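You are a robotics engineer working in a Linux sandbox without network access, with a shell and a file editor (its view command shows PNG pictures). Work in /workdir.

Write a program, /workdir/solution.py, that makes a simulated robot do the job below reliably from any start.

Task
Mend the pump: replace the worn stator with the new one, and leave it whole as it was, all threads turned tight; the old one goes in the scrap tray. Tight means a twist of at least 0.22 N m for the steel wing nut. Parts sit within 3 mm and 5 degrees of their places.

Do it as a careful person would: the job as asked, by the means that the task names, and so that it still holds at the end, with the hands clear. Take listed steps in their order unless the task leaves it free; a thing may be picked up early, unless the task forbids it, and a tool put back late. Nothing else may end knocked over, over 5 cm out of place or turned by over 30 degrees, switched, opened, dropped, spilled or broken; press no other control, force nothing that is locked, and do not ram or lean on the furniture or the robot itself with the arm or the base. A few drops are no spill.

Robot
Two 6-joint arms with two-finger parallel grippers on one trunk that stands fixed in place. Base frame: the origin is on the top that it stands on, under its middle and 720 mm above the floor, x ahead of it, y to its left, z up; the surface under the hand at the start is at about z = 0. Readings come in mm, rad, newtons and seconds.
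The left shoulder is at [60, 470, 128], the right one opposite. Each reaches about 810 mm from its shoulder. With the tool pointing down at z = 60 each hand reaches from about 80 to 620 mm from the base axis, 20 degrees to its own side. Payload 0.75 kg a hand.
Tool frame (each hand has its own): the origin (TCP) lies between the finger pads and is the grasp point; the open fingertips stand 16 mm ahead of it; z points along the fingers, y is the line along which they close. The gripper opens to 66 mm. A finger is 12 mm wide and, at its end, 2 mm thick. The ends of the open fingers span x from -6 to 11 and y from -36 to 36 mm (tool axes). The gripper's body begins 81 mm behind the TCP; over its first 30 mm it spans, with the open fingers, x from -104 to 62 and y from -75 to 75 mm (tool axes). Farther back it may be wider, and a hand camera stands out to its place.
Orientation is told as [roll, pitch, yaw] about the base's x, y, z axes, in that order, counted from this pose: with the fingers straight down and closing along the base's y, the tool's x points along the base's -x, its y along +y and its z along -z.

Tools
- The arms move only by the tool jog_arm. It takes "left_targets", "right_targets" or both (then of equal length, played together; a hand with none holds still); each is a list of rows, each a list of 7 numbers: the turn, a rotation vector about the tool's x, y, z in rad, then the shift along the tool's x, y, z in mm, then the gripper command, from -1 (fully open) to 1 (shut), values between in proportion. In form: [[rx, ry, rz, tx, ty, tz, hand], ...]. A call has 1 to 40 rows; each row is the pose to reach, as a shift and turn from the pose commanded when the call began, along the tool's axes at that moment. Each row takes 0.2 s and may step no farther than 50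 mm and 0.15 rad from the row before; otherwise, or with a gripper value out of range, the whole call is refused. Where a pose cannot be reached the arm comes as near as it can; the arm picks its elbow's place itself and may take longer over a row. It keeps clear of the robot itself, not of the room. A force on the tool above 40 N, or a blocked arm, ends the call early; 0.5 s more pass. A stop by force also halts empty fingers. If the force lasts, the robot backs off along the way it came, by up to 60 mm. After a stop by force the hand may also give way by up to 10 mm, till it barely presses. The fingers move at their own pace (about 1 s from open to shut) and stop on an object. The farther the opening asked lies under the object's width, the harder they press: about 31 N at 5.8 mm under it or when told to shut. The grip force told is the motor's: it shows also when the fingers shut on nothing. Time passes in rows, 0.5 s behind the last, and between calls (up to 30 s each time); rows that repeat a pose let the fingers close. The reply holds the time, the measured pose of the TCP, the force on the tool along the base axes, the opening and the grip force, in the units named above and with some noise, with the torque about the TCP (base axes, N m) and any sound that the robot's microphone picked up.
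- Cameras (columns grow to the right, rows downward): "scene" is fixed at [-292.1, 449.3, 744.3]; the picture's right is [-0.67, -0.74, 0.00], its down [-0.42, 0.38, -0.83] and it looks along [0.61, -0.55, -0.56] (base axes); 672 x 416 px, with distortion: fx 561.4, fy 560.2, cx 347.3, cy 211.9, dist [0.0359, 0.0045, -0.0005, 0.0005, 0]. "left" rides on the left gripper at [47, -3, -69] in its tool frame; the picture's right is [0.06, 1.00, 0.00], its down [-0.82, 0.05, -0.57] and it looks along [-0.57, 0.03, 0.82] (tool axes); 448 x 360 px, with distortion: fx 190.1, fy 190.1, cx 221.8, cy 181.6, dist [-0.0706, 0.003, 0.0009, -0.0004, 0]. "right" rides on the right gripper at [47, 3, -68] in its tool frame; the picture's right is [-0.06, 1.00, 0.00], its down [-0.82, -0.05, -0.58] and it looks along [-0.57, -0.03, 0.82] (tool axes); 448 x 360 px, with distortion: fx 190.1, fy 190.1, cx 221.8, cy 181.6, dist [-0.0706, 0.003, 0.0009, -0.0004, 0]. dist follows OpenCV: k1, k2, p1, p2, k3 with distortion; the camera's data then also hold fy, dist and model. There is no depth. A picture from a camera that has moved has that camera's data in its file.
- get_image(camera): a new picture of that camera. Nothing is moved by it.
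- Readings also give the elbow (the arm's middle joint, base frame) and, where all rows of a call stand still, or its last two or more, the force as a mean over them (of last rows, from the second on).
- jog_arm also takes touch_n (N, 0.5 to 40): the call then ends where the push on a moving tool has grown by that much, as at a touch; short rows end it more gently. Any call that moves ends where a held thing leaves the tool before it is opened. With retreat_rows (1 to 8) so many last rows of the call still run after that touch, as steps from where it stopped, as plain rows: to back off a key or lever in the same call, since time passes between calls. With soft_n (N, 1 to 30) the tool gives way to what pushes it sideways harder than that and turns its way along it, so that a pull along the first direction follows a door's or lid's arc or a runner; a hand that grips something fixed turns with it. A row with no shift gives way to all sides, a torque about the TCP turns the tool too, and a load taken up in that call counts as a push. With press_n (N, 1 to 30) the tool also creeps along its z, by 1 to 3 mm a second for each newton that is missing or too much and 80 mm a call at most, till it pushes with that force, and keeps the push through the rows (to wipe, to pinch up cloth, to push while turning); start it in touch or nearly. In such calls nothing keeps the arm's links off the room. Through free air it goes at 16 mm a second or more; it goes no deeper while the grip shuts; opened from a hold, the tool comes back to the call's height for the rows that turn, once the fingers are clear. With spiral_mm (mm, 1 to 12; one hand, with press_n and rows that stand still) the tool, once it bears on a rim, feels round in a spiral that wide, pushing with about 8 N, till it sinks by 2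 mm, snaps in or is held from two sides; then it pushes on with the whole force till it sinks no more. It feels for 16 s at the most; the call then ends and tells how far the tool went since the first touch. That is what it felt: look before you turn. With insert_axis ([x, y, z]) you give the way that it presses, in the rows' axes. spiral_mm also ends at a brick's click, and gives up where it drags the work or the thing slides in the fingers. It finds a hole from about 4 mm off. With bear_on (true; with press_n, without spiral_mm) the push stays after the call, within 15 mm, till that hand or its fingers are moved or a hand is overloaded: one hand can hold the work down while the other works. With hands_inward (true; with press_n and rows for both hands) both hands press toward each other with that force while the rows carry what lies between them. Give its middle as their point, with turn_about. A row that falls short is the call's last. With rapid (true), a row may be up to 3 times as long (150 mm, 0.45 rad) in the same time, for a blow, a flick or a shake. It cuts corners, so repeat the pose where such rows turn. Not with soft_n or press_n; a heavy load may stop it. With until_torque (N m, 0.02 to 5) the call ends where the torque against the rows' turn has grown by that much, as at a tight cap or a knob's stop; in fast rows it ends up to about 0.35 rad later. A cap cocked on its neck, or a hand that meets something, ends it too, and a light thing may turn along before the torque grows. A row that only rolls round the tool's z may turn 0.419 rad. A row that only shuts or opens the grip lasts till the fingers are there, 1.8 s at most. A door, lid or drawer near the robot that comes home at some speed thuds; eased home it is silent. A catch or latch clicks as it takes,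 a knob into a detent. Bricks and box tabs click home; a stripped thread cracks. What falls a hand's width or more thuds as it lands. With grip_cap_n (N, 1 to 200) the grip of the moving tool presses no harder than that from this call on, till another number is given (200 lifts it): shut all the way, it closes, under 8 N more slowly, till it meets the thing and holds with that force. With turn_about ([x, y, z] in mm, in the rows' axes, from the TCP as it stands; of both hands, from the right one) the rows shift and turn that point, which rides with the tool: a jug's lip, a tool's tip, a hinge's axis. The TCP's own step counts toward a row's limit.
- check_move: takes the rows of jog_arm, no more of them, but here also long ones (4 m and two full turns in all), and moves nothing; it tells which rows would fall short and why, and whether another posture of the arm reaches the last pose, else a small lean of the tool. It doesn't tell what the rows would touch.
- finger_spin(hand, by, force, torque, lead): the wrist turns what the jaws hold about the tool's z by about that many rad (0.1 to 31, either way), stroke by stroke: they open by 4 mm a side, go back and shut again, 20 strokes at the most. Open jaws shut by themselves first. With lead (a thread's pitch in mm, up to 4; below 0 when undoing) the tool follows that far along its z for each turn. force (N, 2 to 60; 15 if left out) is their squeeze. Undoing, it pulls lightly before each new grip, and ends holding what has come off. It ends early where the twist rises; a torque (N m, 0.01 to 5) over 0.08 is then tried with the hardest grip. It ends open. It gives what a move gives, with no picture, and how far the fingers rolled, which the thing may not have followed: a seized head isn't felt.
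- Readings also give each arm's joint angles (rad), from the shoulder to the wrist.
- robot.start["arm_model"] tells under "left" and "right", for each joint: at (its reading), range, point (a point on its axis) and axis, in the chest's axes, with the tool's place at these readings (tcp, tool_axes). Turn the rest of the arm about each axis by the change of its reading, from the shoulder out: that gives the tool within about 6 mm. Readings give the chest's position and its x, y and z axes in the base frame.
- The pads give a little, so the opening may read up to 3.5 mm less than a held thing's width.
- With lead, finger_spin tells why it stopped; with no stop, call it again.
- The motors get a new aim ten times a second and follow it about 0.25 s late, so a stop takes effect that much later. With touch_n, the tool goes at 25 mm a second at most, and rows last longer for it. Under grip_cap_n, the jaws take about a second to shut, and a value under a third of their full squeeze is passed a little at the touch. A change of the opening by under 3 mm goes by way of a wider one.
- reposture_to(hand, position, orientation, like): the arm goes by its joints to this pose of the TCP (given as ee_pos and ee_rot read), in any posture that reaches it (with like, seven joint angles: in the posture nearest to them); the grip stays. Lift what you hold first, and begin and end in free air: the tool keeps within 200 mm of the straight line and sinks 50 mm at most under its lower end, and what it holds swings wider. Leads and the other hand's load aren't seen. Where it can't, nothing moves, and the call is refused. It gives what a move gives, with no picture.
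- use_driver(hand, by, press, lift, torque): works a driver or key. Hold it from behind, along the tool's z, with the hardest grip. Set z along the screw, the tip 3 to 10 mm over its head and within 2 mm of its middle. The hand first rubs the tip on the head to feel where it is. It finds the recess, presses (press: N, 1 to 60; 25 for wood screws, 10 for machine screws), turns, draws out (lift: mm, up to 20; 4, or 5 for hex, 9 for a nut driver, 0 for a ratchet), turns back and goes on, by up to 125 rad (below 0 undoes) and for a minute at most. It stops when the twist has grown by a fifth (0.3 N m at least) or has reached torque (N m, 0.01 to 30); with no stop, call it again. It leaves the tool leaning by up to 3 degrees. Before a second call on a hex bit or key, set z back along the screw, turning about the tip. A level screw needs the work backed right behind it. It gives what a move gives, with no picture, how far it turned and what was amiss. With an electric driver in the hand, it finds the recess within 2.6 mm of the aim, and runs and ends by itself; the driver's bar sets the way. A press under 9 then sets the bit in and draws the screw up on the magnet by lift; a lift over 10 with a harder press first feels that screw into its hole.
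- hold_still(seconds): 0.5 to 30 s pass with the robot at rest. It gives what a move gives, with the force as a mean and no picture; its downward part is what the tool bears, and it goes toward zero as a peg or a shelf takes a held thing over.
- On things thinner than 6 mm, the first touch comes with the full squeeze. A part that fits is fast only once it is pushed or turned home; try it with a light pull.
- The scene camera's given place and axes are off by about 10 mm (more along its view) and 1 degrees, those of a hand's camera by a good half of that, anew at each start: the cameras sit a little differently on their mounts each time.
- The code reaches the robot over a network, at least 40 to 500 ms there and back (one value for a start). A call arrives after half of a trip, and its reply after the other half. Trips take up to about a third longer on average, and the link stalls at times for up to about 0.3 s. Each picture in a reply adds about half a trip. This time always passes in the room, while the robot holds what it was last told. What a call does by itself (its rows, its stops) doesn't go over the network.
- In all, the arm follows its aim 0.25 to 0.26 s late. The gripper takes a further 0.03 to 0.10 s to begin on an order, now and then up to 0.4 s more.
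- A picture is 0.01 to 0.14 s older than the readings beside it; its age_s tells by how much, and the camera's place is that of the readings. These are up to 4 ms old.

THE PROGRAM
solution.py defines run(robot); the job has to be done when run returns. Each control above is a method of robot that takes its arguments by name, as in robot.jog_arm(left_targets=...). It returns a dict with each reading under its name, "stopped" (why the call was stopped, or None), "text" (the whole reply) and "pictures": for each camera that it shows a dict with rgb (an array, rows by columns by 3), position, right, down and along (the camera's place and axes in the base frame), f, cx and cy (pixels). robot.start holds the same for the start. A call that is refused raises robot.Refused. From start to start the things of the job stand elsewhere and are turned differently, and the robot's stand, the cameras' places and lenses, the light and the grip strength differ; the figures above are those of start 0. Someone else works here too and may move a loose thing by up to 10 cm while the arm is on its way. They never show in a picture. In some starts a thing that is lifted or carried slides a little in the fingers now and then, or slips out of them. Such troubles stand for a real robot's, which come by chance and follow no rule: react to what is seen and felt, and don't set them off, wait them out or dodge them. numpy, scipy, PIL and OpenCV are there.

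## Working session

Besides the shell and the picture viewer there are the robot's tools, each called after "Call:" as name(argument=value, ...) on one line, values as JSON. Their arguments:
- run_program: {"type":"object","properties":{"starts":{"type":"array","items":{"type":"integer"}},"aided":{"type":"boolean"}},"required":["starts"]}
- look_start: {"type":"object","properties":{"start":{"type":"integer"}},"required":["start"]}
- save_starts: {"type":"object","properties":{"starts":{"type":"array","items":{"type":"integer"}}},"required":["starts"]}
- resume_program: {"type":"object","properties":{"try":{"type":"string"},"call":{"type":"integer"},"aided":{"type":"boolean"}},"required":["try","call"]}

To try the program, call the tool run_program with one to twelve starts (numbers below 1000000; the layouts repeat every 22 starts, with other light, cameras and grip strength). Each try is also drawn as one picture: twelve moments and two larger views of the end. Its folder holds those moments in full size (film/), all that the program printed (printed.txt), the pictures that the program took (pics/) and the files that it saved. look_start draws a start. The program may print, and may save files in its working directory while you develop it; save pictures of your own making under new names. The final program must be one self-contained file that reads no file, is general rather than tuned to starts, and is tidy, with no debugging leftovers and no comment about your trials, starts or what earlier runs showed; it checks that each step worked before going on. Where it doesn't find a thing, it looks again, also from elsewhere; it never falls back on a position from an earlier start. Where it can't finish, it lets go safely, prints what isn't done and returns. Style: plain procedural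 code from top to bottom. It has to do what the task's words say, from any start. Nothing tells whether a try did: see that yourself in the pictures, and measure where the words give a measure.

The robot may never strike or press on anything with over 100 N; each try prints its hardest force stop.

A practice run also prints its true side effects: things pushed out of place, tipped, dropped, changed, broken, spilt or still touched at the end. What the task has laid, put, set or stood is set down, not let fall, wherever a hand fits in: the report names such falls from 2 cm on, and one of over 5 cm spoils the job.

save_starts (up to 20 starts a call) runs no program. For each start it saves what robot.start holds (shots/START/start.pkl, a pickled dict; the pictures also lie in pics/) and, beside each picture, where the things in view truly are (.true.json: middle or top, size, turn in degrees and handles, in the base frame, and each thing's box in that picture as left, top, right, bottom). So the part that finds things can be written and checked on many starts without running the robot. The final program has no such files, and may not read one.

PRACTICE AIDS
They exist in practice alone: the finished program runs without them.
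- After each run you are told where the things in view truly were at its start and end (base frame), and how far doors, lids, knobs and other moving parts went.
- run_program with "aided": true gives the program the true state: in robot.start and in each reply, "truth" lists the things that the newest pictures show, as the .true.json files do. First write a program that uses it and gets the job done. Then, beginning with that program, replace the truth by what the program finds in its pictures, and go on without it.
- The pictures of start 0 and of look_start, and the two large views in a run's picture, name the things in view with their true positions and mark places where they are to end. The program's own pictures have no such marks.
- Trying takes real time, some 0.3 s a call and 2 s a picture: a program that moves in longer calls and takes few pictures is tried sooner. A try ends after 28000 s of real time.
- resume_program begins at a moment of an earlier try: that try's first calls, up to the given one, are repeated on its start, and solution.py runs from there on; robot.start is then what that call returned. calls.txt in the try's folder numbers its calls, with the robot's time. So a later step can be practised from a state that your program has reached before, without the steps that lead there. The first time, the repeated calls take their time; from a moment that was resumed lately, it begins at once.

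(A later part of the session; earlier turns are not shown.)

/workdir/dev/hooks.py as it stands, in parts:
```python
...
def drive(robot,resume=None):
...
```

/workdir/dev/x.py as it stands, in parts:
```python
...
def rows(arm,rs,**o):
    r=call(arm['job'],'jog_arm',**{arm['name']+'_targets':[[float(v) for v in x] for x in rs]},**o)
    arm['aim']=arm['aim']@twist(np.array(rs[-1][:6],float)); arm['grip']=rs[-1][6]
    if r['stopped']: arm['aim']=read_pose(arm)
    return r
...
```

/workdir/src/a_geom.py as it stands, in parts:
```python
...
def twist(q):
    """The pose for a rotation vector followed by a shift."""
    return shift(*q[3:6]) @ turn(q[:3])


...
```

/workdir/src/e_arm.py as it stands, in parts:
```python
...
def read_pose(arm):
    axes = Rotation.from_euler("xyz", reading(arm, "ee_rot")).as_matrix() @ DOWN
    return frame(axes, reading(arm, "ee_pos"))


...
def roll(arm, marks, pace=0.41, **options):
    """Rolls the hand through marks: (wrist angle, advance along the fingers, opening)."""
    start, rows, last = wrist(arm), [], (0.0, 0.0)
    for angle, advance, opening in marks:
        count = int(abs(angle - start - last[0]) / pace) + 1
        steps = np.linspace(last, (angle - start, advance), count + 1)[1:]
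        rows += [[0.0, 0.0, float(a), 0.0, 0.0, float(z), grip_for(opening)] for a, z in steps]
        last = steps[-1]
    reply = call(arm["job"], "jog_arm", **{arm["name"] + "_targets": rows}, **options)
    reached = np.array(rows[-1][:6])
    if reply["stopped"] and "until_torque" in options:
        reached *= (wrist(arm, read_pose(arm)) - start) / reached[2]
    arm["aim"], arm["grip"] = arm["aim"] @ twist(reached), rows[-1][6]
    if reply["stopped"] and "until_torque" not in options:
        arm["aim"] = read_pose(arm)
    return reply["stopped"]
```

```bash
cd /workdir; cat src/h_handle.py src/i_nuts.py
```

```text
# ---------------------------------------------------------------- picking and placing

# How far above a part's underside the fingertips take it, and the opening before and at the grip.
GRIP_HEIGHT = {"nut": 3.5, "ring": 5.5, "stator": 54.0, "flange": 24.0}
APPROACH = {"nut": 32.0, "ring": 66.0, "stator": 66.0, "flange": 52.0}
WIDTH = {"nut": 14.3, "ring": 50.8, "stator": 51.0, "flange": 31.2}
HOVER = 28.0    # how far above the rotor or the rods a part arrives


class Unfinished(Exception):
    """The job cannot go on."""


class Lost(Exception):
    """A part has left the hand."""


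def holds(arm, kind):
    return abs(opening_of(arm) - WIDTH[kind]) < 3.5


def check_hold(arm):
    if arm["held"] and not holds(arm, arm["held"]["kind"]):
        raise Lost()


def take(arm, part):
    """Notes that the hand has a part, which the fingers have centred between them."""
    arm["held"], arm["hold"] = part, inverse(tool_pose(arm)) @ part["pose"]
    arm["hold"][1, 3] = 0.0
    part.update(where="hand", missed=False, not_at=[])


def let_go(arm, where):
    part, arm["held"] = arm["held"], None
    part["pose"], part["where"] = level(tool_pose(arm) @ arm["hold"]), where
    set_jaws(arm, APPROACH[part["kind"]], rows=1)


def grasp_pose(part, heading, lean=0.0):
    ahead = 0.6 if part["kind"] == "nut" else FINGERTIP[0]
    place = carry(part["pose"], [0, 0, GRIP_HEIGHT[part["kind"]]])
    return pointing(place, heading, lean) @ shift(-ahead, 0, -FINGERTIP[2])


def clear_by(part):
    """How far the hand rises from its grip until the fingertips are well above the part."""
    top = HEIGHT[part["kind"]]
    if part["where"] == "pump":
        top = max(top, ROD_TOP - part["pose"][2, 3])
    return top - GRIP_HEIGHT[part["kind"]] + 22


def grasp_heading(arm, part, lean):
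    """The best heading to take a part by: a nut along its wings, the flange across its length."""
    kind = part["kind"]
    turns = {"nut": [-0.5, 0.5], "flange": np.arange(12) / 6}.get(kind, np.arange(24) / 12)
    headings = yaw_of(part["pose"]) + np.pi * np.array(turns)
    scores = ease(arm, [grasp_pose(part, h, lean) for h in headings], APPROACH[kind], clear_by(part), part)
    if kind == "flange":
        scores -= 12 * np.abs(np.sin(np.pi * turns))
    return headings[scores.argmax()]


def lean_for(arm, part):
    """How far the hand must lean to reach over a part and, if it is a stator, to hold it over the rotor."""
    poses = [] if part["kind"] == "nut" else [shift(z=30) @ part["pose"]]
    if part["kind"] == "stator":
        poses.append(arm["job"]["pump"] @ shift(z=ROTOR_TOP + HOVER + DROOP["stator"]))
    for lean in (0.0, 0.1, 0.16, 0.22, 0.28):
        grasps = [grasp_pose(dict(part, pose=pose), bearing(arm, pose[:3, 3]) + 0.3, lean) for pose in poses]
        if all(slack(arm, grasp) > 0 for grasp in grasps):
            break
    return lean


def view_pose(arm, place, aside=0.0, height=250.0):
    """A pose from which the hand's camera sees this place of the bench, ahead of the fingers."""
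    heading = bearing(arm, place) + aside
    for back in range(20, 400, 10):
        pose = pointing([place[0] - back * np.cos(heading), place[1] - back * np.sin(heading), height], heading)
        if slack(arm, pose) > 5:
            break
    return pose


def nearest_arm(job, pose):
    return min(job["arms"], key=lambda arm: length(shoulder(arm)[:2] - pose[:2, 3]))


def hunt(job, part):
    """Looks for a part round its last place, from ever other sides, and then all over the bench."""
    views = [(job["pump"] @ shift(x, y), 0.0) for y in (200, 330, -200, -330) for x in (-70, 70)]
    if part["pose"] is not None:
        views = [(part["pose"], aside) for aside in (0.0, 1.2, -1.2)] + views
    for pose, aside in views:
        arm = nearest_arm(job, pose)
        travel(arm, view_pose(arm, pose[:3, 3], aside))
        if anywhere(arm, look(arm), part):
            return
    raise Unfinished(f"the {part['name']} is not to be found")


def find_again(arm, picture, part):
    """Searches for a part that the picture does not show in its place."""
    part["not_at"] = part["not_at"][-2:] + [part["pose"][:2, 3]] if part["missed"] else []
    part["missed"] = True
    if not anywhere(arm, picture, part):
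        hunt(arm["job"], part)


def reach_for(arm, part):
    """Brings the open fingers round a part and shuts them; tells whether they hold it."""
    kind, expected = part["kind"], part["pose"][:3, 3]
    lean = lean_for(arm, part)
    heading = grasp_heading(arm, part, lean)
    set_jaws(arm, APPROACH[kind], rows=1)
    travel(arm, shift(z=clear_by(part) + 6) @ grasp_pose(part, heading, lean))
    for closer in (False, True):
        if closer:
            lower(arm, shift(z=clear_by(part) - 14) @ grasp_pose(part, heading, lean))
        picture, yaw = look(arm), yaw_of(part["pose"])
        if not in_place(arm, picture, part) and part["where"] != "pump":
            find_again(arm, picture, part)
            return False
        if length(part["pose"][:3, 3] - expected) > 25:
            return False
        heading += wrap(yaw_of(part["pose"]) - yaw, np.pi) if PERIOD[kind] else 0.0
    goal = grasp_pose(part, heading, lean)
    for allowance in np.array([1.0, 1.0, 1.3, 1.6]) * (1.5 if kind == "nut" else 2.5):
        lower(arm, goal)
        ahead, aside, above = gap(goal, tool_pose(arm))[3:] @ spin(heading)[:3, :3]
        trace('    at grip', ahead, aside, above, truth_of(arm, part))  #dev
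        if abs(ahead) < allowance and abs(aside) < 3.0 and abs(above) < 2.8:
            set_jaws(arm, 0, rows=1)
            if holds(arm, kind):
                return True
            set_jaws(arm, APPROACH[kind], rows=1)
            break
        rise(arm, 14)
    rise(arm, clear_by(part))
    return False


def check_grip(arm):
    """Takes new bearings and measures the hold again, as a part may slide in the fingers."""
    check_hold(arm)
    picture = look(arm)
    arm["hold_seen"] = sight_held(arm, picture)
    return picture


def lift_to(arm, height):
    """Raises the held part until its underside is at that height."""
    rise(arm, height - (tool_pose(arm) @ arm["hold"])[2, 3])
    check_grip(arm)


def pick(arm, part):
    """Takes up a part; the other hand first brings it nearer if this one cannot reach it."""
    for _ in range(6):
        helper = nearest_arm(arm["job"], part["pose"])
        if helper is not arm and part["where"] != "pump" and slack(arm, shift(z=40) @ grasp_pose(part, 0.0)) < 0:
            pick(helper, part)
            park(helper, arm)
        elif reach_for(arm, part):
            height = ENTRY[part["kind"]] + 16 if part["where"] == "pump" else 30.0
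            take(arm, part)
            return lift_to(arm, height)
    raise Unfinished(f"the {part['name']} could not be gripped")


def carrying(arm, place):
    """The tool's pose with the held part at this place."""
    return place @ inverse(arm["hold"])


def best_turn(arm, place, lift):
    """The place, turned as suits the hand best as far as the held part's shape allows."""
    kind = arm["held"]["kind"]
    turns = np.arange(0, 2 * np.pi - 0.01, PERIOD[kind] or np.pi / 12)
    scores = ease(arm, [carrying(arm, place @ spin(t)) for t in turns], APPROACH[kind], lift)
    scores[0] += 10 if PERIOD[kind] else 0
    return place @ spin(turns[scores.argmax()])


def set_down(arm, place):
    """Stands the held part at this place, which it is above, unless something is in the way."""
    part = arm["held"]
    left = lower(arm, carrying(arm, place), beyond=12.0)
    check_hold(arm)
    trace('    set down', left, truth_of(arm, part))  #dev
    if abs(left) > 7:
        rise(arm, 30)
        return False
    let_go(arm, "bench")
    part["pose"][2, 3] = place[2, 3]
    rise(arm, clear_by(part))
    picture = look(arm)
    if not in_place(arm, picture, part):
        find_again(arm, picture, part)
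    return True


def park(arm, taker=None):
    """Sets the held part down on a free spot of the bench."""
    job = arm["job"]
    for _ in range(4):
        place = parking_place(arm, taker or arm)
        travel(arm, shift(z=40) @ carrying(arm, place))
        check_grip(arm)
        if set_down(arm, place):
            return True
        job["clutter"] = np.vstack([job["clutter"], place[:3, 3]])
    raise Unfinished(f"the {arm['held']['name']} could not be set down")


def scrap(arm):
    """Stands the held stator in the middle of the tray; tells whether it is seen there."""
    job, part = arm["job"], arm["held"]
    tray = job["parts"]["tray"]
    for _ in range(4):
        hunt(job, tray)
        place = best_turn(arm, tray["pose"] @ shift(z=4), 80)
        travel(arm, shift(z=80) @ carrying(arm, place))
        picture = check_grip(arm)
        if not in_place(arm, picture, tray):
            anywhere(arm, picture, tray)
        if length(tray["pose"][:2, 3] - place[:2, 3]) < 15 and set_down(arm, place):
            hunt(job, tray)
            offset = carry(inverse(tray["pose"]), part["pose"][:3, 3])
            trace('    in tray', offset)  #dev
            return abs(offset[0]) < 55 and abs(offset[1]) < 40
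    return False


# Where to try next, from the aim, when a part has come down on the rim of the rotor or a rod.
FEELING = [(0, 0), (0, 0), (1.5, 0), (-1.5, 0), (0, 1.5), (0, -1.5), (2, 2), (-2, -2), (2, -2), (-2, 2)]


def enter(arm, place, depth):
    """Feeds the held part onto the rotor or the rods above the place, down to the height depth.
    Tells whether it got more than 2 mm past their ends."""
    entry = ENTRY[arm["held"]["kind"]]

    def at(height, aside=(0, 0)):
        return carrying(arm, shift(*aside, height - place[2, 3]) @ place)

    travel(arm, at(entry + HOVER))
    for aside in FEELING:
        if miss_of(arm, at(entry + 20))[1] < 0:
            rise(arm, -miss_of(arm, at(entry + HOVER))[1])
        check_grip(arm)
        lower(arm, at(entry + 12, aside))
        check_grip(arm)
        if not arm["hold_seen"]:
            break
        left = lower(arm, at(depth, aside), 7.0, beyond=4.0)
        check_hold(arm)
        trace('    enter', aside, depth + left, miss_of(arm, at(depth)), truth_of(arm, arm['held']))  #dev
        if depth + left < entry - 2:
            return True
    lift_to(arm, entry + HOVER)
    return False


def seated(arm, picture, part):
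    """Whether the picture shows the part in its place on the pump."""
    seen = recognise(arm, picture, part, [part["pose"]])
    trace('    seated', (inverse(seat_of(arm["job"], part)) @ part["pose"])[:3, 3], truth_of(arm, part))  #dev
    return seen and length(part["pose"][:3, 3] - seat_of(arm["job"], part)[:3, 3]) < 2.5


def fit_on(arm):
    """Puts the held part in its place on the pump; tells whether it sits there."""
    part = arm["held"]
    seat = seat_of(arm["job"], part)
    place = best_turn(arm, seat, ENTRY[part["kind"]] + HOVER - seat[2, 3])
    if not enter(arm, place, seat[2, 3]):
        return False
    for limit in (7.0, 12.0, 18.0):
        if miss_of(arm, carrying(arm, place))[1] > 2.0:
            lower(arm, carrying(arm, place), limit, beyond=3.0)
    check_hold(arm)
    let_go(arm, "pump")
    part["pose"] = place
    rise(arm, clear_by(part))
    if seated(arm, look(arm), part):
        return True
    travel(arm, view_pose(arm, seat[:3, 3], 0.5))
    return seated(arm, look(arm), part)


def recover(arm):
    """Finds the part that has slipped out of the hand."""
    part = arm["held"]
    let_go(arm, "bench")
    part["pose"][2, 3] = 0.0
    print(f"The {part['name']} has slipped from the fingers.")
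    rise(arm, 40)
    hunt(arm["job"], part)
# ---------------------------------------------------------------- the wing nuts
# The fingers hold a nut by its hub, with the wings between them, and turn it by half turns.

LEAD = 1.25 / (2 * np.pi)   # how far a nut travels for each radian
THREAD_END = 147.5          # the height of a nut's underside where it leaves the thread
STROKE_OPENING = 46.0       # wide enough to pass the wings, narrow enough to pass the spigot
STROKE_END = 2.7
LAG = 0.42                  # how far a nut turns in the fingers until its wings bear on them
TIGHT = 0.45                # the twist to be read: the 0.22 N m asked, the wrist's friction and a margin


def fingertip_height(arm):
    return tool_pose(arm)[2, 3] - FINGERTIP[2]


def twist_of(arm):
    return float(reading(arm, "wrist_torque")[2])


def regrip(arm, start, height):
    """The marks that open, roll back to start and shut on the hub of a nut at that height."""
    sink = 0.6 * np.clip(fingertip_height(arm) - GRIP_HEIGHT["nut"] - height, -3, 3)
    return [(wrist(arm), 0, STROKE_OPENING)] + [(start, sink, STROKE_OPENING)] * 3 + [(start, sink, 0)], sink


def on_rod(arm, nut, height, lag):
    """The pose of a nut at that height on its rod, with its wings between the fingers."""
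    return shift(*seat_of(arm["job"], nut)[:2, 3], height) @ spin(heading_of(tool_pose(arm)) + np.pi / 2 + lag)


def held_fast(arm):
    """Pulls lightly at the gripped nut; tells whether the thread holds it."""
    start, aim = fingertip_height(arm), arm["aim"]
    for pull in range(4, 41, 3):
        play(arm, [shift(z=pull) @ aim] * 2)
        trace('      tug', pull, fingertip_height(arm) - start, push(arm), opening_of(arm))  #dev
        if push(arm) < -8:
            play(arm, [shift(z=pull - 8) @ aim] * 2)
            return True
        if fingertip_height(arm) > start + 4.5:
            break
    return False


def grip_nut(arm, nut):
    if not any(reach_for(arm, nut) for _ in range(4)):
        raise Unfinished(f"the {nut['name']} could not be gripped")


def leave_nut(arm, nut):
    """Takes the hand off a nut on its rod; tells whether it is seen down on the flange."""
    set_jaws(arm, APPROACH["nut"], rows=1)
    rise(arm, clear_by(nut))
    picture = look(arm)
    seen = in_place(arm, picture, nut) or on_pump(arm, picture, nut)
    trace('    left', nut['pose'][:3, 3], np.degrees(yaw_of(nut['pose'])), gap(read_pose(arm), arm['aim']) * [57, 57, 57, 1, 1, 1], truth_of(arm, nut))  #dev
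    return seen and abs(nut["pose"][2, 3] - SEAT["nut"]) < 2.0


def unscrew(arm, nut):
    """Undoes a nut and lifts it off its rod."""
    for _ in range(3):
        grip_nut(arm, nut)
        height, end = nut["pose"][2, 3], max(wrist(arm) - 2.0, -2.9)
        roll(arm, [(end, 0, 0)])
        while holds(arm, "nut") and height < THREAD_END + 3.5:
            trace('    stroke', height, fingertip_height(arm), opening_of(arm), reading(arm, 'contact_force'), twist_of(arm), truth_of(arm, nut))  #dev
            if height > THREAD_END - 1.5 and not held_fast(arm):
                nut["pose"] = on_rod(arm, nut, THREAD_END, -LAG)
                take(arm, nut)
                arm["hold"][:3, 3] = [0, 0, FINGERTIP[2] + GRIP_HEIGHT["nut"]]
                return lift_to(arm, ROD_TOP + 20)
            marks, sink = regrip(arm, end + np.pi, min(height, THREAD_END))
            roll(arm, marks + [(end, sink - np.pi * LEAD, 0)])
            height += np.pi * LEAD
        nut["pose"] = on_rod(arm, nut, min(height, THREAD_END), -LAG)
        leave_nut(arm, nut)
    raise Unfinished(f"the {nut['name']} could not be undone")


def screw_down(arm, nut, height, pace):
    """Turns the gripped nut down to that height; tells whether the twist rose on the way."""
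    while nut["pose"][2, 3] > height + 0.02:
        if wrist(arm) > STROKE_END - 0.3:
            roll(arm, regrip(arm, wrist(arm) - np.pi, nut["pose"][2, 3])[0])
        start = wrist(arm)
        angle = min(STROKE_END - start, (nut["pose"][2, 3] - height) / LEAD, 39 * pace)
        stopped = roll(arm, [(start + angle, angle * LEAD, 0)], pace, until_torque=0.22)
        nut["pose"] = on_rod(arm, nut, nut["pose"][2, 3] - (wrist(arm) - start) * LEAD, LAG)
        trace('    tstroke', nut['pose'][2, 3], wrist(arm), fingertip_height(arm), opening_of(arm), reading(arm, 'contact_force'), twist_of(arm), stopped, gap(read_pose(arm), arm['aim']) * [57, 57, 57, 1, 1, 1], truth_of(arm, nut))  #dev
        if stopped:
            return True
    return False


def screw_on(arm):
    """Sets the held nut on its rod and runs it down to the flange; tells whether it got there."""
    nut = arm["held"]
    rod = seat_of(arm["job"], nut)[:3, 3]
    for _ in range(3):
        place = shift(*rod) @ spin(yaw_of(pointing(rod, bearing(arm, rod) + 0.9) @ arm["hold"]))
        if abs(arm["hold"][0, 3] - 0.8) > 3.2 or not enter(arm, place, THREAD_END):
            return False
        travelled = (STROKE_END - wrist(arm)) * LEAD
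        roll(arm, [(STROKE_END, travelled, 0)], pace=0.3)
        if held_fast(arm):
            nut["pose"] = on_rod(arm, nut, THREAD_END - travelled, 0.0)
            nut["where"], arm["held"] = "pump", None
            screw_down(arm, nut, SEAT["nut"] + 0.4, 0.41)
            return leave_nut(arm, nut)
        lift_to(arm, ROD_TOP + HOVER)
    return False


def tighten(arm, nut):
    """Turns a nut until it is tight. Returns by how many radians the hand had to turn."""
    grip_nut(arm, nut)
    start = nut["pose"][2, 3]
    for _ in range(8):
        if not screw_down(arm, nut, SEAT["nut"] - 2.5, 0.08):
            break
        for _ in range(6):
            trace('    tight', wrist(arm), twist_of(arm), opening_of(arm), reading(arm, 'contact_force'), gap(read_pose(arm), arm['aim']) * [57, 57, 57, 1, 1, 1], truth_of(arm, nut))  #dev
            if twist_of(arm) > TIGHT:
                turned = (start - nut["pose"][2, 3]) / LEAD
                trace('    turned', turned)  #dev
                leave_nut(arm, nut)
                return turned
            roll(arm, [(wrist(arm) + 0.035, 0, 0)])
    raise Unfinished(f"the {nut['name']} does not get tight")
```

```bash
cd /workdir; cat src/j_job.py dev/x2.py dev/hooks.py dev/lib.py dev/mock.py dev/pv.py
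```

```text
# ---------------------------------------------------------------- the job

def new_part(name, kind, colour=None, where=None, rod=0.0):
    return {"name": name, "kind": kind, "colour": colour, "where": where, "rod": rod,
            "pose": None, "missed": False, "not_at": []}


def locate_pump(job):
    """Finds the pump with all cameras, moving the hands to other views if none shows it."""
    scene = [(SHAPES["pump"], np.eye(4))] + [
        (SHAPES[p["kind"]], shift(0, p["rod"], SEAT[p["kind"]])) for p in lying(job, "pump")]
    for offset in ([0, 0], [-60, -90], [80, -90], [0, 120]):
        for arm in job["arms"]:
            move(arm, shift(offset[0], offset[1] * arm["side"], 20) @ resting_pose(arm))
        pictures = [hand_picture(arm) for arm in job["arms"]] + [photograph(job, "scene")]
        cameras = [find_pump(picture, scene) for picture in pictures]
        found = [k for k, camera in enumerate(cameras) if camera is not None]
        if found:
            break
    else:
        raise Unfinished("the pump is not to be found")
    yaws = [yaw_of(pictures[k]["camera"] @ inverse(cameras[k])) for k in found]
    yaw = np.average(yaws, weights=np.array([1, 1, 20])[found])
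    places = [pictures[k]["camera"][:3, 3] - carry(spin(yaw), cameras[k][:3, 3]) for k in found]
    job["pump"] = shift(*np.average(places, axis=0, weights=np.array([3, 3, 1])[found])[:2]) @ spin(yaw)
    trace('pump', found, job['pump'][:3, 3], np.degrees(yaw))  #dev
    for part in lying(job, "pump"):
        part["pose"] = seat_of(job, part)
    for arm, camera in zip(job["arms"], cameras):
        if camera is not None:
            learn(arm, job["pump"] @ camera @ inverse(arm["mount"]))
        move(arm, resting_pose(arm))


def calibrate(arm):
    """Finds the hand camera's true place, against another background if the first is poor."""
    found = [calibrate_mount(arm)]
    if found[0][0] < 0.8:
        move(arm, shift(z=20) @ resting_pose(arm) @ spin(-0.7 * arm["side"]))
        found.append(calibrate_mount(arm))
    match, arm["mount"] = best_of(found)
    trace('mount', arm['name'], *[m for m, _ in found], arm['mount'][:3, 3])  #dev
    if match < 0.6:
        raise Unfinished(f"the {arm['name']} camera does not see its fingers")


def survey(job):
    """Views the pump from all sides, to learn the arms' errors, the loose things and the free bench."""
    loose = [job["parts"]["new"], job["parts"]["tray"]]
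    spots = carry(job["pump"], grid(np.arange(-240, 301, 12), np.arange(-360, 361, 12), [0]))
    free = np.zeros(len(spots), bool)
    pump = job["pump"][:3, 3]
    for arm in job["arms"][::-1]:
        for aside, back in ((0.0, 190), (0.9, 150), (-0.9, 150), (0.0, 110)):
            heading = bearing(arm, pump) + aside
            place = pump - back * np.array([np.cos(heading), np.sin(heading), 0])
            travel(arm, raised(arm, pointing(place + [0, 0, 150], heading), 265))
            picture = look(arm)
            in_view, plain = sampled(picture, bare(picture), spots)
            free[in_view] |= plain
            for part in loose:
                if part["pose"] is None:
                    anywhere(arm, picture, part)
        if len(arm["fixes"]) < 3:
            raise Unfinished(f"the {arm['name']} hand does not see the pump")
    for part in loose:
        if part["pose"] is None:
            hunt(job, part)
    unknown = room([shift(*spot) for spot in spots], np.zeros((1, 3)), blocks(job)) > 35
    job["clutter"] = spots[unknown & ~free]


def transfer(arm, part, put):
    """Takes up a part and puts it somewhere; it is gripped anew, or found again, until that works."""
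    for _ in range(5):
        try:
            if part["kind"] == "nut" and part["where"] == "pump":
                unscrew(arm, part)
            else:
                pick(arm, part)
            if put(arm):
                return
            if arm["held"]:
                park(arm)
        except Lost:
            recover(next(hand for hand in arm["job"]["arms"] if hand["held"]))
    raise Unfinished(f"the {part['name']} could not be put in its place")


def nut_arm(job, nut):
    return nearest_arm(job, seat_of(job, nut))


def tighten_in_turn(job, nuts):
    """Tightens the nuts by turns, until one is found to have stayed tight."""
    for count, nut in enumerate(nuts * 4):
        if tighten(nut_arm(job, nut), nut) < LAG + 0.35 and count > 1:
            return
    raise Unfinished("the wing nuts do not stay tight")


def mend(job):
    parts, to_do = job["parts"], job["to_do"]
    nuts = [parts["left nut"], parts["right nut"]]
    for arm in job["arms"]:
        calibrate(arm)
    locate_pump(job)
    survey(job)
    tray_arm = nearest_arm(job, parts["tray"]["pose"])

    for nut in nuts:
        transfer(nut_arm(job, nut), nut, park)
    transfer(tray_arm, parts["flange"], park)
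    transfer(tray_arm, parts["ring"], park)
    to_do.pop(0)
    transfer(tray_arm, parts["worn"], scrap)
    to_do.pop(0)
    transfer(nearest_arm(job, parts["new"]["pose"]), parts["new"], fit_on)
    to_do.pop(0)
    transfer(tray_arm, parts["ring"], fit_on)
    transfer(tray_arm, parts["flange"], fit_on)
    to_do.pop(0)
    for nut in nuts[::-1]:
        transfer(nut_arm(job, nut), nut, screw_on)
    tighten_in_turn(job, nuts)
    to_do.pop(0)


def withdraw(job):
    """Sets down what a hand still holds and takes the hands away from the work."""
    arm = job["working"]
    if arm is None:
        return
    try:
        if arm["held"]:
            park(arm)
    except (Unfinished, Lost):
        if holds(arm, arm["held"]["kind"]) if arm["held"] else False:
            lower(arm, shift(z=-(tool_pose(arm) @ arm["hold"])[2, 3]) @ tool_pose(arm), beyond=12.0)
    arm["held"] = None
    set_jaws(arm, min(opening_of(arm) + 18, 66), rows=1)
    rise(arm, 40)
    steer(arm, resting_pose(arm))


def new_job(robot):
    job = {"robot": robot, "reply": robot.start, "working": None, "clutter": np.zeros((0, 3))}
    job["arms"] = [new_arm(job, "left"), new_arm(job, "right")]
    job["parts"] = {"worn": new_part("worn stator", "stator", None, "pump"),
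                    "ring": new_part("seal ring", "ring", "red", "pump"),
                    "flange": new_part("outlet flange", "flange", None, "pump"),
                    "left nut": new_part("left wing nut", "nut", None, "pump", ROD_Y),
                    "right nut": new_part("right wing nut", "nut", None, "pump", -ROD_Y),
                    "new": new_part("new stator", "stator", "yellow"),
                    "tray": new_part("scrap tray", "tray", "blue")}
    job["to_do"] = ["taking the pump apart", "putting the worn stator in the tray", "fitting the new stator",
                    "putting back the ring and the flange", "tightening the wing nuts"]
    return job


def run(robot):
    job = new_job(robot)
    for step in (mend, withdraw):
        try:
            step(job)
        except (Unfinished, robot.Refused) as trouble:
            print(f"Stopped: {trouble}.")
            import traceback; traceback.print_exc(file=sys.stdout)  #dev
    print("Not done: " + "; ".join(job["to_do"]) + "." if job["to_do"] else "The pump is mended.")
import os
os.environ['OMP_NUM_THREADS']='1'; os.environ['OPENBLAS_NUM_THREADS']='1'
exec(open('/workdir/dev/lib.py').read())
exec(open('/workdir/dev/hooks.py').read())
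PL=[]; STEP=[0]; FIRST=[0]
def keep_picture(arm,picture):
    PL.append(dict(t=arm['job']['reply']['time_s'],hand=arm['name'],camera=picture['camera'],mount=arm['mount'],opening=opening_of(arm),hold=arm['hold'] if arm['held'] else None,held=arm['held'] and arm['held']['name'],
       pump=arm['job']['pump'],parts={k:dict(p) for k,p in arm['job']['parts'].items()},pic={k:v for k,v in picture.items() if k in('rgb','f','fy','cx','cy','dist','camera','blind')}))
def truth_of(arm,part):
    tr=[t for t in arm['job']['reply'].get('truth') or [] if part['name'].split()[-1] in t['name'] and 'centre' in t and (part['kind']!='stator' or t['name']==part['name'])]
    if not tr: return ''
    t=min(tr,key=lambda t:length(np.array(t['centre'])-tool_pose(arm)[:3,3]))
    return f"T{[int(v) for v in t['centre'][:2]]} foot {t['foot_top_z'][0]:.0f} yaw {t['yaw']:.0f} tilt {t['tilt']}"
def save(job,name):
    r=job.pop('robot'); rp=job['reply']; job['reply']={k:v for k,v in rp.items() if k!='pictures'}
    pickle.dump(job,open(name,'wb')); job['robot']=r; job['reply']=rp
def stepped(f):
    def g(a,*rest):
        job=a.get('job',a); STEP[0]+=1
        if STEP[0]<FIRST[0]: return
        save(job,f'state_{STEP[0]}.pkl'); trace('STEP',STEP[0],f.__name__,rest[0]['name'] if rest and isinstance(rest[0],dict) else '','time',job['reply']['time_s'])
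        return f(a,*rest)
    return g
transfer=stepped(transfer); tighten_in_turn=stepped(tighten_in_turn)
_run=run
def drive(robot,resume=None):
    global new_job,calibrate,locate_pump,survey
    if resume:
        job=pickle.load(open(resume[0],'rb')); job['robot']=robot; FIRST[0]=resume[1]
        if 'left_ee_pos' in robot.start: job['reply']=robot.start
        job.setdefault('clutter',np.zeros((0,3))); job['to_do']=list('abcde')
        for p in job['parts'].values():
            if p['where']=='tray': p['where']='bench'
        new_job=lambda r:job; calibrate=locate_pump=survey=lambda j:None
    try: _run(robot)
    except Exception as e:
        import traceback; traceback.print_exc(file=sys.stdout)
    pickle.dump(PL,open('pl.pkl','wb'))
import glob,os,pickle,sys,json
def trace(*a):
    import numpy as np
    def g(v):
        if isinstance(v,(float,np.floating)): return f'{v:.2f}'
        if isinstance(v,(np.ndarray,tuple)): return '['+' '.join(f'{x:.1f}' for x in np.ravel(v))+']'
        return str(v)
    print(*[g(v) for v in a],flush=True)
def keep_picture(arm,picture): pass
for _f in sorted(glob.glob('/workdir/src/*.py')):
    exec(compile(open(_f).read(),_f,'exec'))
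np.set_printoptions(suppress=True,precision=2,linewidth=200)
sys.path.insert(0,'/workdir/dev')
from mont import mont
def draw(picture,scene,scale=3,crop=None,cols=((0,0,255),(255,0,0),(0,160,0),(255,0,255),(0,200,200),(255,255,0),(0,128,255))):
    im=cv2.resize(picture['rgb'][:,:,::-1].copy(),None,fx=scale,fy=scale,interpolation=cv2.INTER_CUBIC)
    seen=in_sight(picture,scene); allp=[]
    for k,((b,T),e) in enumerate(zip(scene,seen)):
        if not len(e): continue
        px=project(picture,carry(T,e[:,:3])); allp.append(px)
        for u,v in (px+0.5)*scale-0.5: cv2.circle(im,(int(round(u*16)),int(round(v*16))),16,cols[k%len(cols)],-1,cv2.LINE_AA,4)
    if crop and allp:
        a=np.vstack(allp); c=(a.min(0)+a.max(0))/2*scale
        w,h=crop; x0=int(np.clip(c[0]-w/2,0,im.shape[1]-w)); y0=int(np.clip(c[1]-h/2,0,im.shape[0]-h))
        im=im[y0:y0+h,x0:x0+w]
    return im
def loadpic(path):
    d=json.load(open(path[:-4]+'.json')); d['rgb']=cv2.imread(path)[:,:,::-1].copy(); return d
# kinematic stand-in for checking the planner and the code paths (no pictures, no contacts)
import os; os.environ['OPENBLAS_NUM_THREADS']='1'
exec(open('/workdir/dev/x2.py').read())
import time
class Robot:
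    class Refused(Exception): pass
    def __init__(s,start): s.start=start; s.r={k:v for k,v in start.items() if k!='pictures'}; s.r['stopped']=None; s.r['text']=''; s.calls=0
    def jog_arm(s,left_targets=None,right_targets=None,**o):
        rows=left_targets or right_targets; arm=s.job['arms'][0 if left_targets else 1]; n=arm['name']; s.calls+=1
        prev=np.zeros(6); assert len(rows)<=40
        for r in rows:
            d=untwist(inverse(twist(prev))@twist(np.array(r[:6]))); pure=abs(r[0])+abs(r[1])<1e-9
            assert length(d[3:])<=50 and length(d[:3])<=(0.419 if pure else 0.15),(d,)
            prev=np.array(r[:6])
            q=motor_joints(arm,arm['aim']@twist(prev)); T=chain(arm,q)[0]
            s.r[n+'_joint angles']=[q[0],q[1],0,*q[2:]]; s.job['reply']=s.r
            miss=length(gap(T,arm['aim']@twist(prev))[3:])
            if miss>2 or abs(q[5])>2.97 or q[2]<0.2: print('!! reach',n,miss,q)
        s.r[n+'_ee_pos']=T[:3,3]; s.r[n+'_ee_rot']=Rotation.from_matrix(T[:3,:3]@DOWN.T).as_euler('xyz')
        s.r[n+'_opening']=max(33*(1-rows[-1][6]),s.width); s.r['time_s']+=0.2*len(rows)+0.8
        s.r[n+'_contact_force']=[0,0,0]; s.r[n+'_wrist_torque']=[0,0,0.5]
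        return s.r
def run_mock(s):
    global look,in_place,sight_held,recognise,reach_for,lower,held_fast
    d=pickle.load(open(f'/workdir/shots/{s}/start.pkl','rb')); R=Robot(d); job=new_job(R); R.job=job; R.width=0
    tr={e['name']:e for c in('scene','left','right') for e in json.load(open(f'/workdir/shots/{s}/pics/000_{c}.true.json'))['things']}
    job['pump']=shift(*tr['worn stator']['centre'][:2])
    for p in lying(job,'pump'): p['pose']=seat_of(job,p)
    job['parts']['new'].update(pose=shift(*tr['new stator']['centre'][:2]),where='bench')
    job['parts']['tray'].update(pose=shift(*(tr['scrap tray'].get('top') or tr['scrap tray']['centre'])[:2])@spin(np.radians(tr['scrap tray']['yaw'])),where='bench')
    for a in job['arms']: move(a,resting_pose(a))
    print('=== start',s,'pump',job['pump'][:2,3],'new',job['parts']['new']['pose'][:2,3],'tray',job['parts']['tray']['pose'][:2,3])
    global CUR; CUR=R
    job['clutter']=grid(np.arange(425,580,12),np.arange(-420,-175,12),[0]); STEP[0]=0; t=time.time()
    mend(job); withdraw(job); trace('   cpu',time.time()-t)
    print('total',job['reply']['time_s'],R.calls)
_reach=reach_for; _lower=lower
look=lambda arm:None
in_place=lambda *a:True; sight_held=lambda *a:True; recognise=lambda *a:True
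calibrate=locate_pump=survey=lambda j:None; anywhere=lambda *a:True; save=lambda *a:None
def tighten(arm,nut): grip_nut(arm,nut); leave_nut(arm,nut); return 0.1
def reach_for(arm,part):
    CUR.width=WIDTH[part['kind']]; ok=_reach(arm,part); lean=lean_for(arm,part)
    trace('  GRIP',part['name'],arm['name'],part['pose'][:3,3],'head',np.degrees(heading_of(tool_pose(arm))),'lean',lean,'wrist',wrist(arm),'room',room([tool_pose(arm)],hand_points(APPROACH[part['kind']]),blocks(arm['job'],part))[0],'slack',slack(arm,tool_pose(arm)))
    return ok
def lower(arm,goal,limit=6,beyond=-1): return _lower(arm,goal)
held_fast=lambda arm:arm['held'] is not None
_trace=trace
def trace(*a):
    if not str(a[0]).startswith(('      ','    stroke','    tst','    at','    seated','    enter','    set','    left')): _trace(*a)
for s in sys.argv[1:]: run_mock(int(s))
# view stored looks with overlays: pv.py run k1 k2 ...
exec(open('/workdir/dev/lib.py').read())
PL=pickle.load(open(f'/workdir/runs/{sys.argv[1]}/pl.pkl','rb'))
print([(k,l['t'],l['hand'][0]) for k,l in enumerate(PL)])
ims=[]
for k in sys.argv[2:]:
    l=PL[int(k)]; p=l['pic']
    sc=[(SHAPES['pump'],l['pump'])]+[(SHAPES[q['kind']],q['pose']) for q in l['parts'].values() if q['where'] in('pump','bench','tray')]
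    sc=viewed(p,sc)
    if l['held']: sc.append((SHAPES[[q for q in l['parts'].values() if q['name']==l['held']][0]['kind']],inverse(l['mount'])@l['hold']))
    im=draw(p,sc,2); cv2.putText(im,f"{k} t={l['t']}",(5,20),0,0.7,(0,255,255),2); ims.append(im)
if ims: mont(ims,'/tmp/m.png',2,1.0)
```

```bash
cd /workdir; python3 - <<'E'
p='src/e_arm.py'; s=open(p).read()
old=s[s.index('    reached = np.array(rows[-1][:6])'):]
new='''    arm["aim"] = read_pose(arm) if reply["stopped"] else arm["aim"] @ twist(np.array(rows[-1][:6]))
    arm["grip"] = rows[-1][6]
    return reply["stopped"]
'''
s=s.replace(old,new); open(p,'w').write(s)
E
cat > solution.py <<'E'
exec(open('/workdir/dev/x2.py').read())
def run(robot):
    drive(robot)
E
grep -n "tight\|turned\|tstroke" runs/022_start2/printed.txt | tail -50 | cut -c1-260
```

```text
44:    tstroke 144.91 2.70 147.33 14.00 [3.3 7.3 0.0] 0.05 None [-0.7 0.5 -1.3 1.5 -4.9 0.9] T[277, -112] foot 145 yaw -91 tilt 0
45:    tstroke 144.29 2.70 146.97 14.70 [2.5 5.2 0.6] 0.06 None [-0.3 0.4 -1.1 1.6 -3.3 1.3] T[277, -112] foot 144 yaw 89 tilt 0
46:    tstroke 143.66 2.70 146.65 13.60 [2.5 5.0 -0.2] 0.06 None [-0.4 0.3 -1.1 1.5 -4.1 1.5] T[277, -112] foot 144 yaw -74 tilt 0
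47:    tstroke 143.04 2.70 146.24 13.60 [3.1 6.4 -1.4] 0.05 None [-0.6 0.4 -1.2 1.6 -4.8 1.6] T[277, -112] foot 143 yaw 108 tilt 0
48:    tstroke 142.41 2.70 146.04 13.60 [2.4 5.5 0.0] 0.04 None [-0.5 0.3 -1.2 1.5 -4.4 1.3] T[277, -112] foot 142 yaw -71 tilt 0
49:    tstroke 141.79 2.70 145.56 13.60 [1.1 3.6 1.1] 0.06 None [-0.1 0.1 -1.1 1.6 -3.0 1.1] T[277, -112] foot 142 yaw 109 tilt 0
50:    tstroke 141.16 2.70 145.06 13.60 [0.2 2.0 -0.4] 0.06 None [-0.1 0.1 -1.1 1.8 -3.0 0.8] T[277, -112] foot 141 yaw -70 tilt 0
51:    tstroke 140.54 2.70 144.37 13.60 [0.2 2.0 -0.3] 0.08 None [-0.1 0.1 -1.1 1.6 -2.6 0.7] T[277, -112] foot 141 yaw 110 tilt 0
52:    tstroke 140.40 0.25 143.95 13.60 [-0.7 1.3 0.1] 0.06 None [0.0 -0.0 -1.1 1.7 -1.8 0.7] T[277, -112] foot 140 yaw 71 tilt 0
102:    tstroke 146.16 2.70 146.89 15.00 [-0.4 2.6 0.1] 0.05 None [-1.5 0.4 -0.6 -3.9 -1.7 7.3] T[277, 12] foot 146 yaw -39 tilt 0
103:    tstroke 145.53 2.70 147.99 15.00 [0.2 1.5 0.0] 0.05 None [-1.3 0.4 -1.0 -4.4 -1.3 7.2] T[277, 12] foot 145 yaw 143 tilt 0
104:    tstroke 144.91 2.70 147.19 15.00 [1.2 -0.2 3.2] 0.07 None [-1.6 0.3 -0.9 -3.4 -2.1 8.0] T[277, 12] foot 145 yaw -35 tilt 0
105:    tstroke 144.28 2.70 149.19 14.70 [-1.0 2.0 2.7] 0.06 None [-1.6 0.4 -0.7 -3.2 -2.1 6.2] T[277, 12] foot 144 yaw 148 tilt 0
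106:    tstroke 143.66 2.70 147.39 14.20 [0.2 2.1 2.3] 0.08 None [-1.6 0.4 -0.9 -3.1 -2.3 6.5] T[277, 12] foot 144 yaw -16 tilt 0
107:    tstroke 143.03 2.70 146.68 14.10 [-1.2 1.8 0.2] 0.06 None [-1.4 0.4 -0.9 -3.8 -1.8 6.4] T[277, 12] foot 143 yaw 165 tilt 0
108:    tstroke 142.41 2.70 145.49 14.20 [0.6 0.1 5.0] 0.05 None [-1.6 0.4 -0.9 -3.2 -2.2 6.9] T[277, 12] foot 142 yaw -15 tilt 0
109:    tstroke 141.78 2.70 146.29 14.10 [-1.2 3.9 0.3] 0.06 None [-1.6 0.4 -0.8 -3.6 -1.8 5.7] T[277, 12] foot 142 yaw 165 tilt 0
110:    tstroke 141.16 2.70 142.69 14.10 [1.5 -0.7 4.7] 0.06 None [-1.4 0.3 -0.9 -3.9 -1.9 8.1] T[277, 12] foot 141 yaw -15 tilt 0
111:    tstroke 140.53 2.70 143.69 14.10 [-0.2 0.0 0.8] 0.07 None [-1.4 0.4 -0.9 -4.3 -1.4 7.7] T[277, 12] foot 141 yaw 165 tilt 0
112:    tstroke 140.40 0.22 144.27 14.20 [0.8 -1.3 1.1] 0.05 None [-1.3 0.3 -0.8 -4.0 -1.3 7.0] T[277, 12] foot 140 yaw 127 tilt 0
116:STEP 11 tighten_in_turn  time 937.80
136:    tstroke 139.74 2.70 143.81 14.80 [-0.4 -0.3 -2.2] 0.08 None [-2.0 -0.1 -0.3 -1.5 0.5 14.4] T[277, 12] foot 140 yaw -38 tilt 0
137:    tstroke 139.45 1.05 144.49 13.80 [0.4 0.0 2.1] -0.02 stopped in row 20 (left hand): the torque grew by the amount asked; the commanded pose is now the measured one [-1.8 -0.1 0.1 -1.9 0.1 12.8] T[277, 12] foot 140 yaw -99 tilt 0
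138:    tight 1.05 -0.02 13.80 [0.4 0.0 2.1] [-1.8 -0.1 0.1 -1.9 0.1 12.8] T[277, 12] foot 140 yaw -99 tilt 0
139:    tight 1.09 0.26 13.80 [-0.4 -1.5 0.5] [-1.7 -0.2 -1.4 -1.9 0.1 12.8] T[277, 12] foot 140 yaw -100 tilt 0
140:    tight 1.12 0.32 13.80 [-0.2 -2.4 0.1] [-1.7 -0.1 -1.4 -1.8 0.1 12.8] T[277, 12] foot 140 yaw -101 tilt 0
141:    tight 1.16 0.33 13.90 [-0.7 -1.4 0.0] [-1.8 -0.1 -1.5 -1.8 0.2 12.8] T[277, 12] foot 140 yaw -102 tilt 0
142:    tight 1.19 0.36 13.90 [-0.1 -1.7 1.8] [-1.8 -0.1 -1.2 -1.8 0.2 12.8] T[277, 12] foot 140 yaw -104 tilt 0
143:    tight 1.23 0.34 13.90 [-0.2 -1.3 0.2] [-1.7 -0.1 -1.4 -1.8 0.2 12.8] T[277, 12] foot 140 yaw -106 tilt 0
144:    tstroke 139.38 1.60 144.43 14.20 [-0.7 1.3 5.9] 0.29 stopped in row 6 (left hand): the torque grew by the amount asked; the commanded pose is now the measured one [-1.7 -0.0 0.1 -1.9 0.3 12.9] T[277, 12] foot 140 yaw -127 tilt 0
145:    tight 1.60 0.29 14.20 [-0.7 1.3 5.9] [-1.7 -0.0 0.1 -1.9 0.3 12.9] T[277, 12] foot 140 yaw -127 tilt 0
146:    tight 1.64 0.45 14.20 [-1.7 0.9 4.1] [-1.6 -0.0 -1.2 -1.9 0.3 13.0] T[277, 12] foot 140 yaw -128 tilt 0
147:    tight 1.67 0.56 14.40 [-1.3 2.6 0.9] [-1.7 -0.1 -1.3 -1.8 0.3 13.0] T[277, 12] foot 140 yaw -129 tilt 0
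148:    turned 4.72
170:    tstroke 139.97 0.85 141.81 14.00 [0.4 -0.1 2.9] -0.08 stopped in row 16 (right hand): the torque grew by the amount asked; the commanded pose is now the measured one [-0.2 0.5 -0.4 1.4 -0.8 -3.1] T[277, -112] foot 140 yaw 35 tilt 0
171:    tight 0.85 -0.08 14.00 [0.4 -0.1 2.9] [-0.2 0.5 -0.4 1.4 -0.8 -3.1] T[277, -112] foot 140 yaw 35 tilt 0
172:    tight 0.88 0.21 14.00 [0.7 0.0 0.5] [-0.1 0.5 -1.6 1.4 -0.8 -3.1] T[277, -112] foot 140 yaw 35 tilt 0
173:    tight 0.92 0.21 14.10 [-1.7 -0.2 0.3] [-0.2 0.5 -1.8 1.4 -0.8 -3.0] T[277, -112] foot 140 yaw 34 tilt 0
174:    tight 0.95 0.25 14.20 [0.8 -0.5 0.8] [-0.2 0.5 -1.6 1.4 -0.8 -3.1] T[277, -112] foot 140 yaw 33 tilt 0
175:    tight 0.99 0.23 14.30 [-1.2 0.1 2.3] [-0.2 0.6 -1.7 1.4 -0.8 -3.0] T[277, -112] foot 140 yaw 31 tilt 0
176:    tight 1.02 0.30 14.20 [0.6 0.1 1.9] [-0.2 0.5 -2.0 1.5 -0.8 -3.0] T[277, -112] foot 140 yaw 30 tilt 0
177:    tstroke 139.85 1.69 141.74 14.20 [0.3 1.0 3.0] 0.16 stopped in row 10 (right hand): the torque grew by the amount asked; the commanded pose is now the measured one [-0.2 0.5 -0.4 1.5 -1.1 -3.0] T[277, -112] foot 140 yaw -10 tilt 0
178:    tight 1.69 0.16 14.20 [0.3 1.0 3.0] [-0.2 0.5 -0.4 1.5 -1.1 -3.0] T[277, -112] foot 140 yaw -10 tilt 0
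179:    tight 1.73 0.48 14.30 [0.6 0.0 2.4] [-0.2 0.5 -1.7 1.5 -1.1 -3.0] T[277, -112] foot 140 yaw -10 tilt 0
180:    turned 1.68
199:    tstroke 139.15 1.52 143.63 13.70 [0.1 -0.7 0.6] -0.05 stopped in row 8 (left hand): the torque grew by the amount asked; the commanded pose is now the measured one [-2.5 -0.1 0.4 0.2 1.4 22.2] T[277, 12] foot 140 yaw -128 tilt 0
200:    tight 1.52 -0.05 13.70 [0.1 -0.7 0.6] [-2.5 -0.1 0.4 0.2 1.4 22.2] T[277, 12] foot 140 yaw -128 tilt 0
201:    tight 1.56 0.33 13.80 [-2.1 -0.3 1.1] [-2.6 -0.2 -0.6 0.2 1.4 22.2] T[277, 12] foot 140 yaw -128 tilt 0
202:    tight 1.59 0.55 14.00 [-2.6 2.1 1.1] [-2.5 -0.2 -1.0 0.4 1.4 22.2] T[277, 12] foot 140 yaw -128 tilt 0
203:    turned 0.44
```

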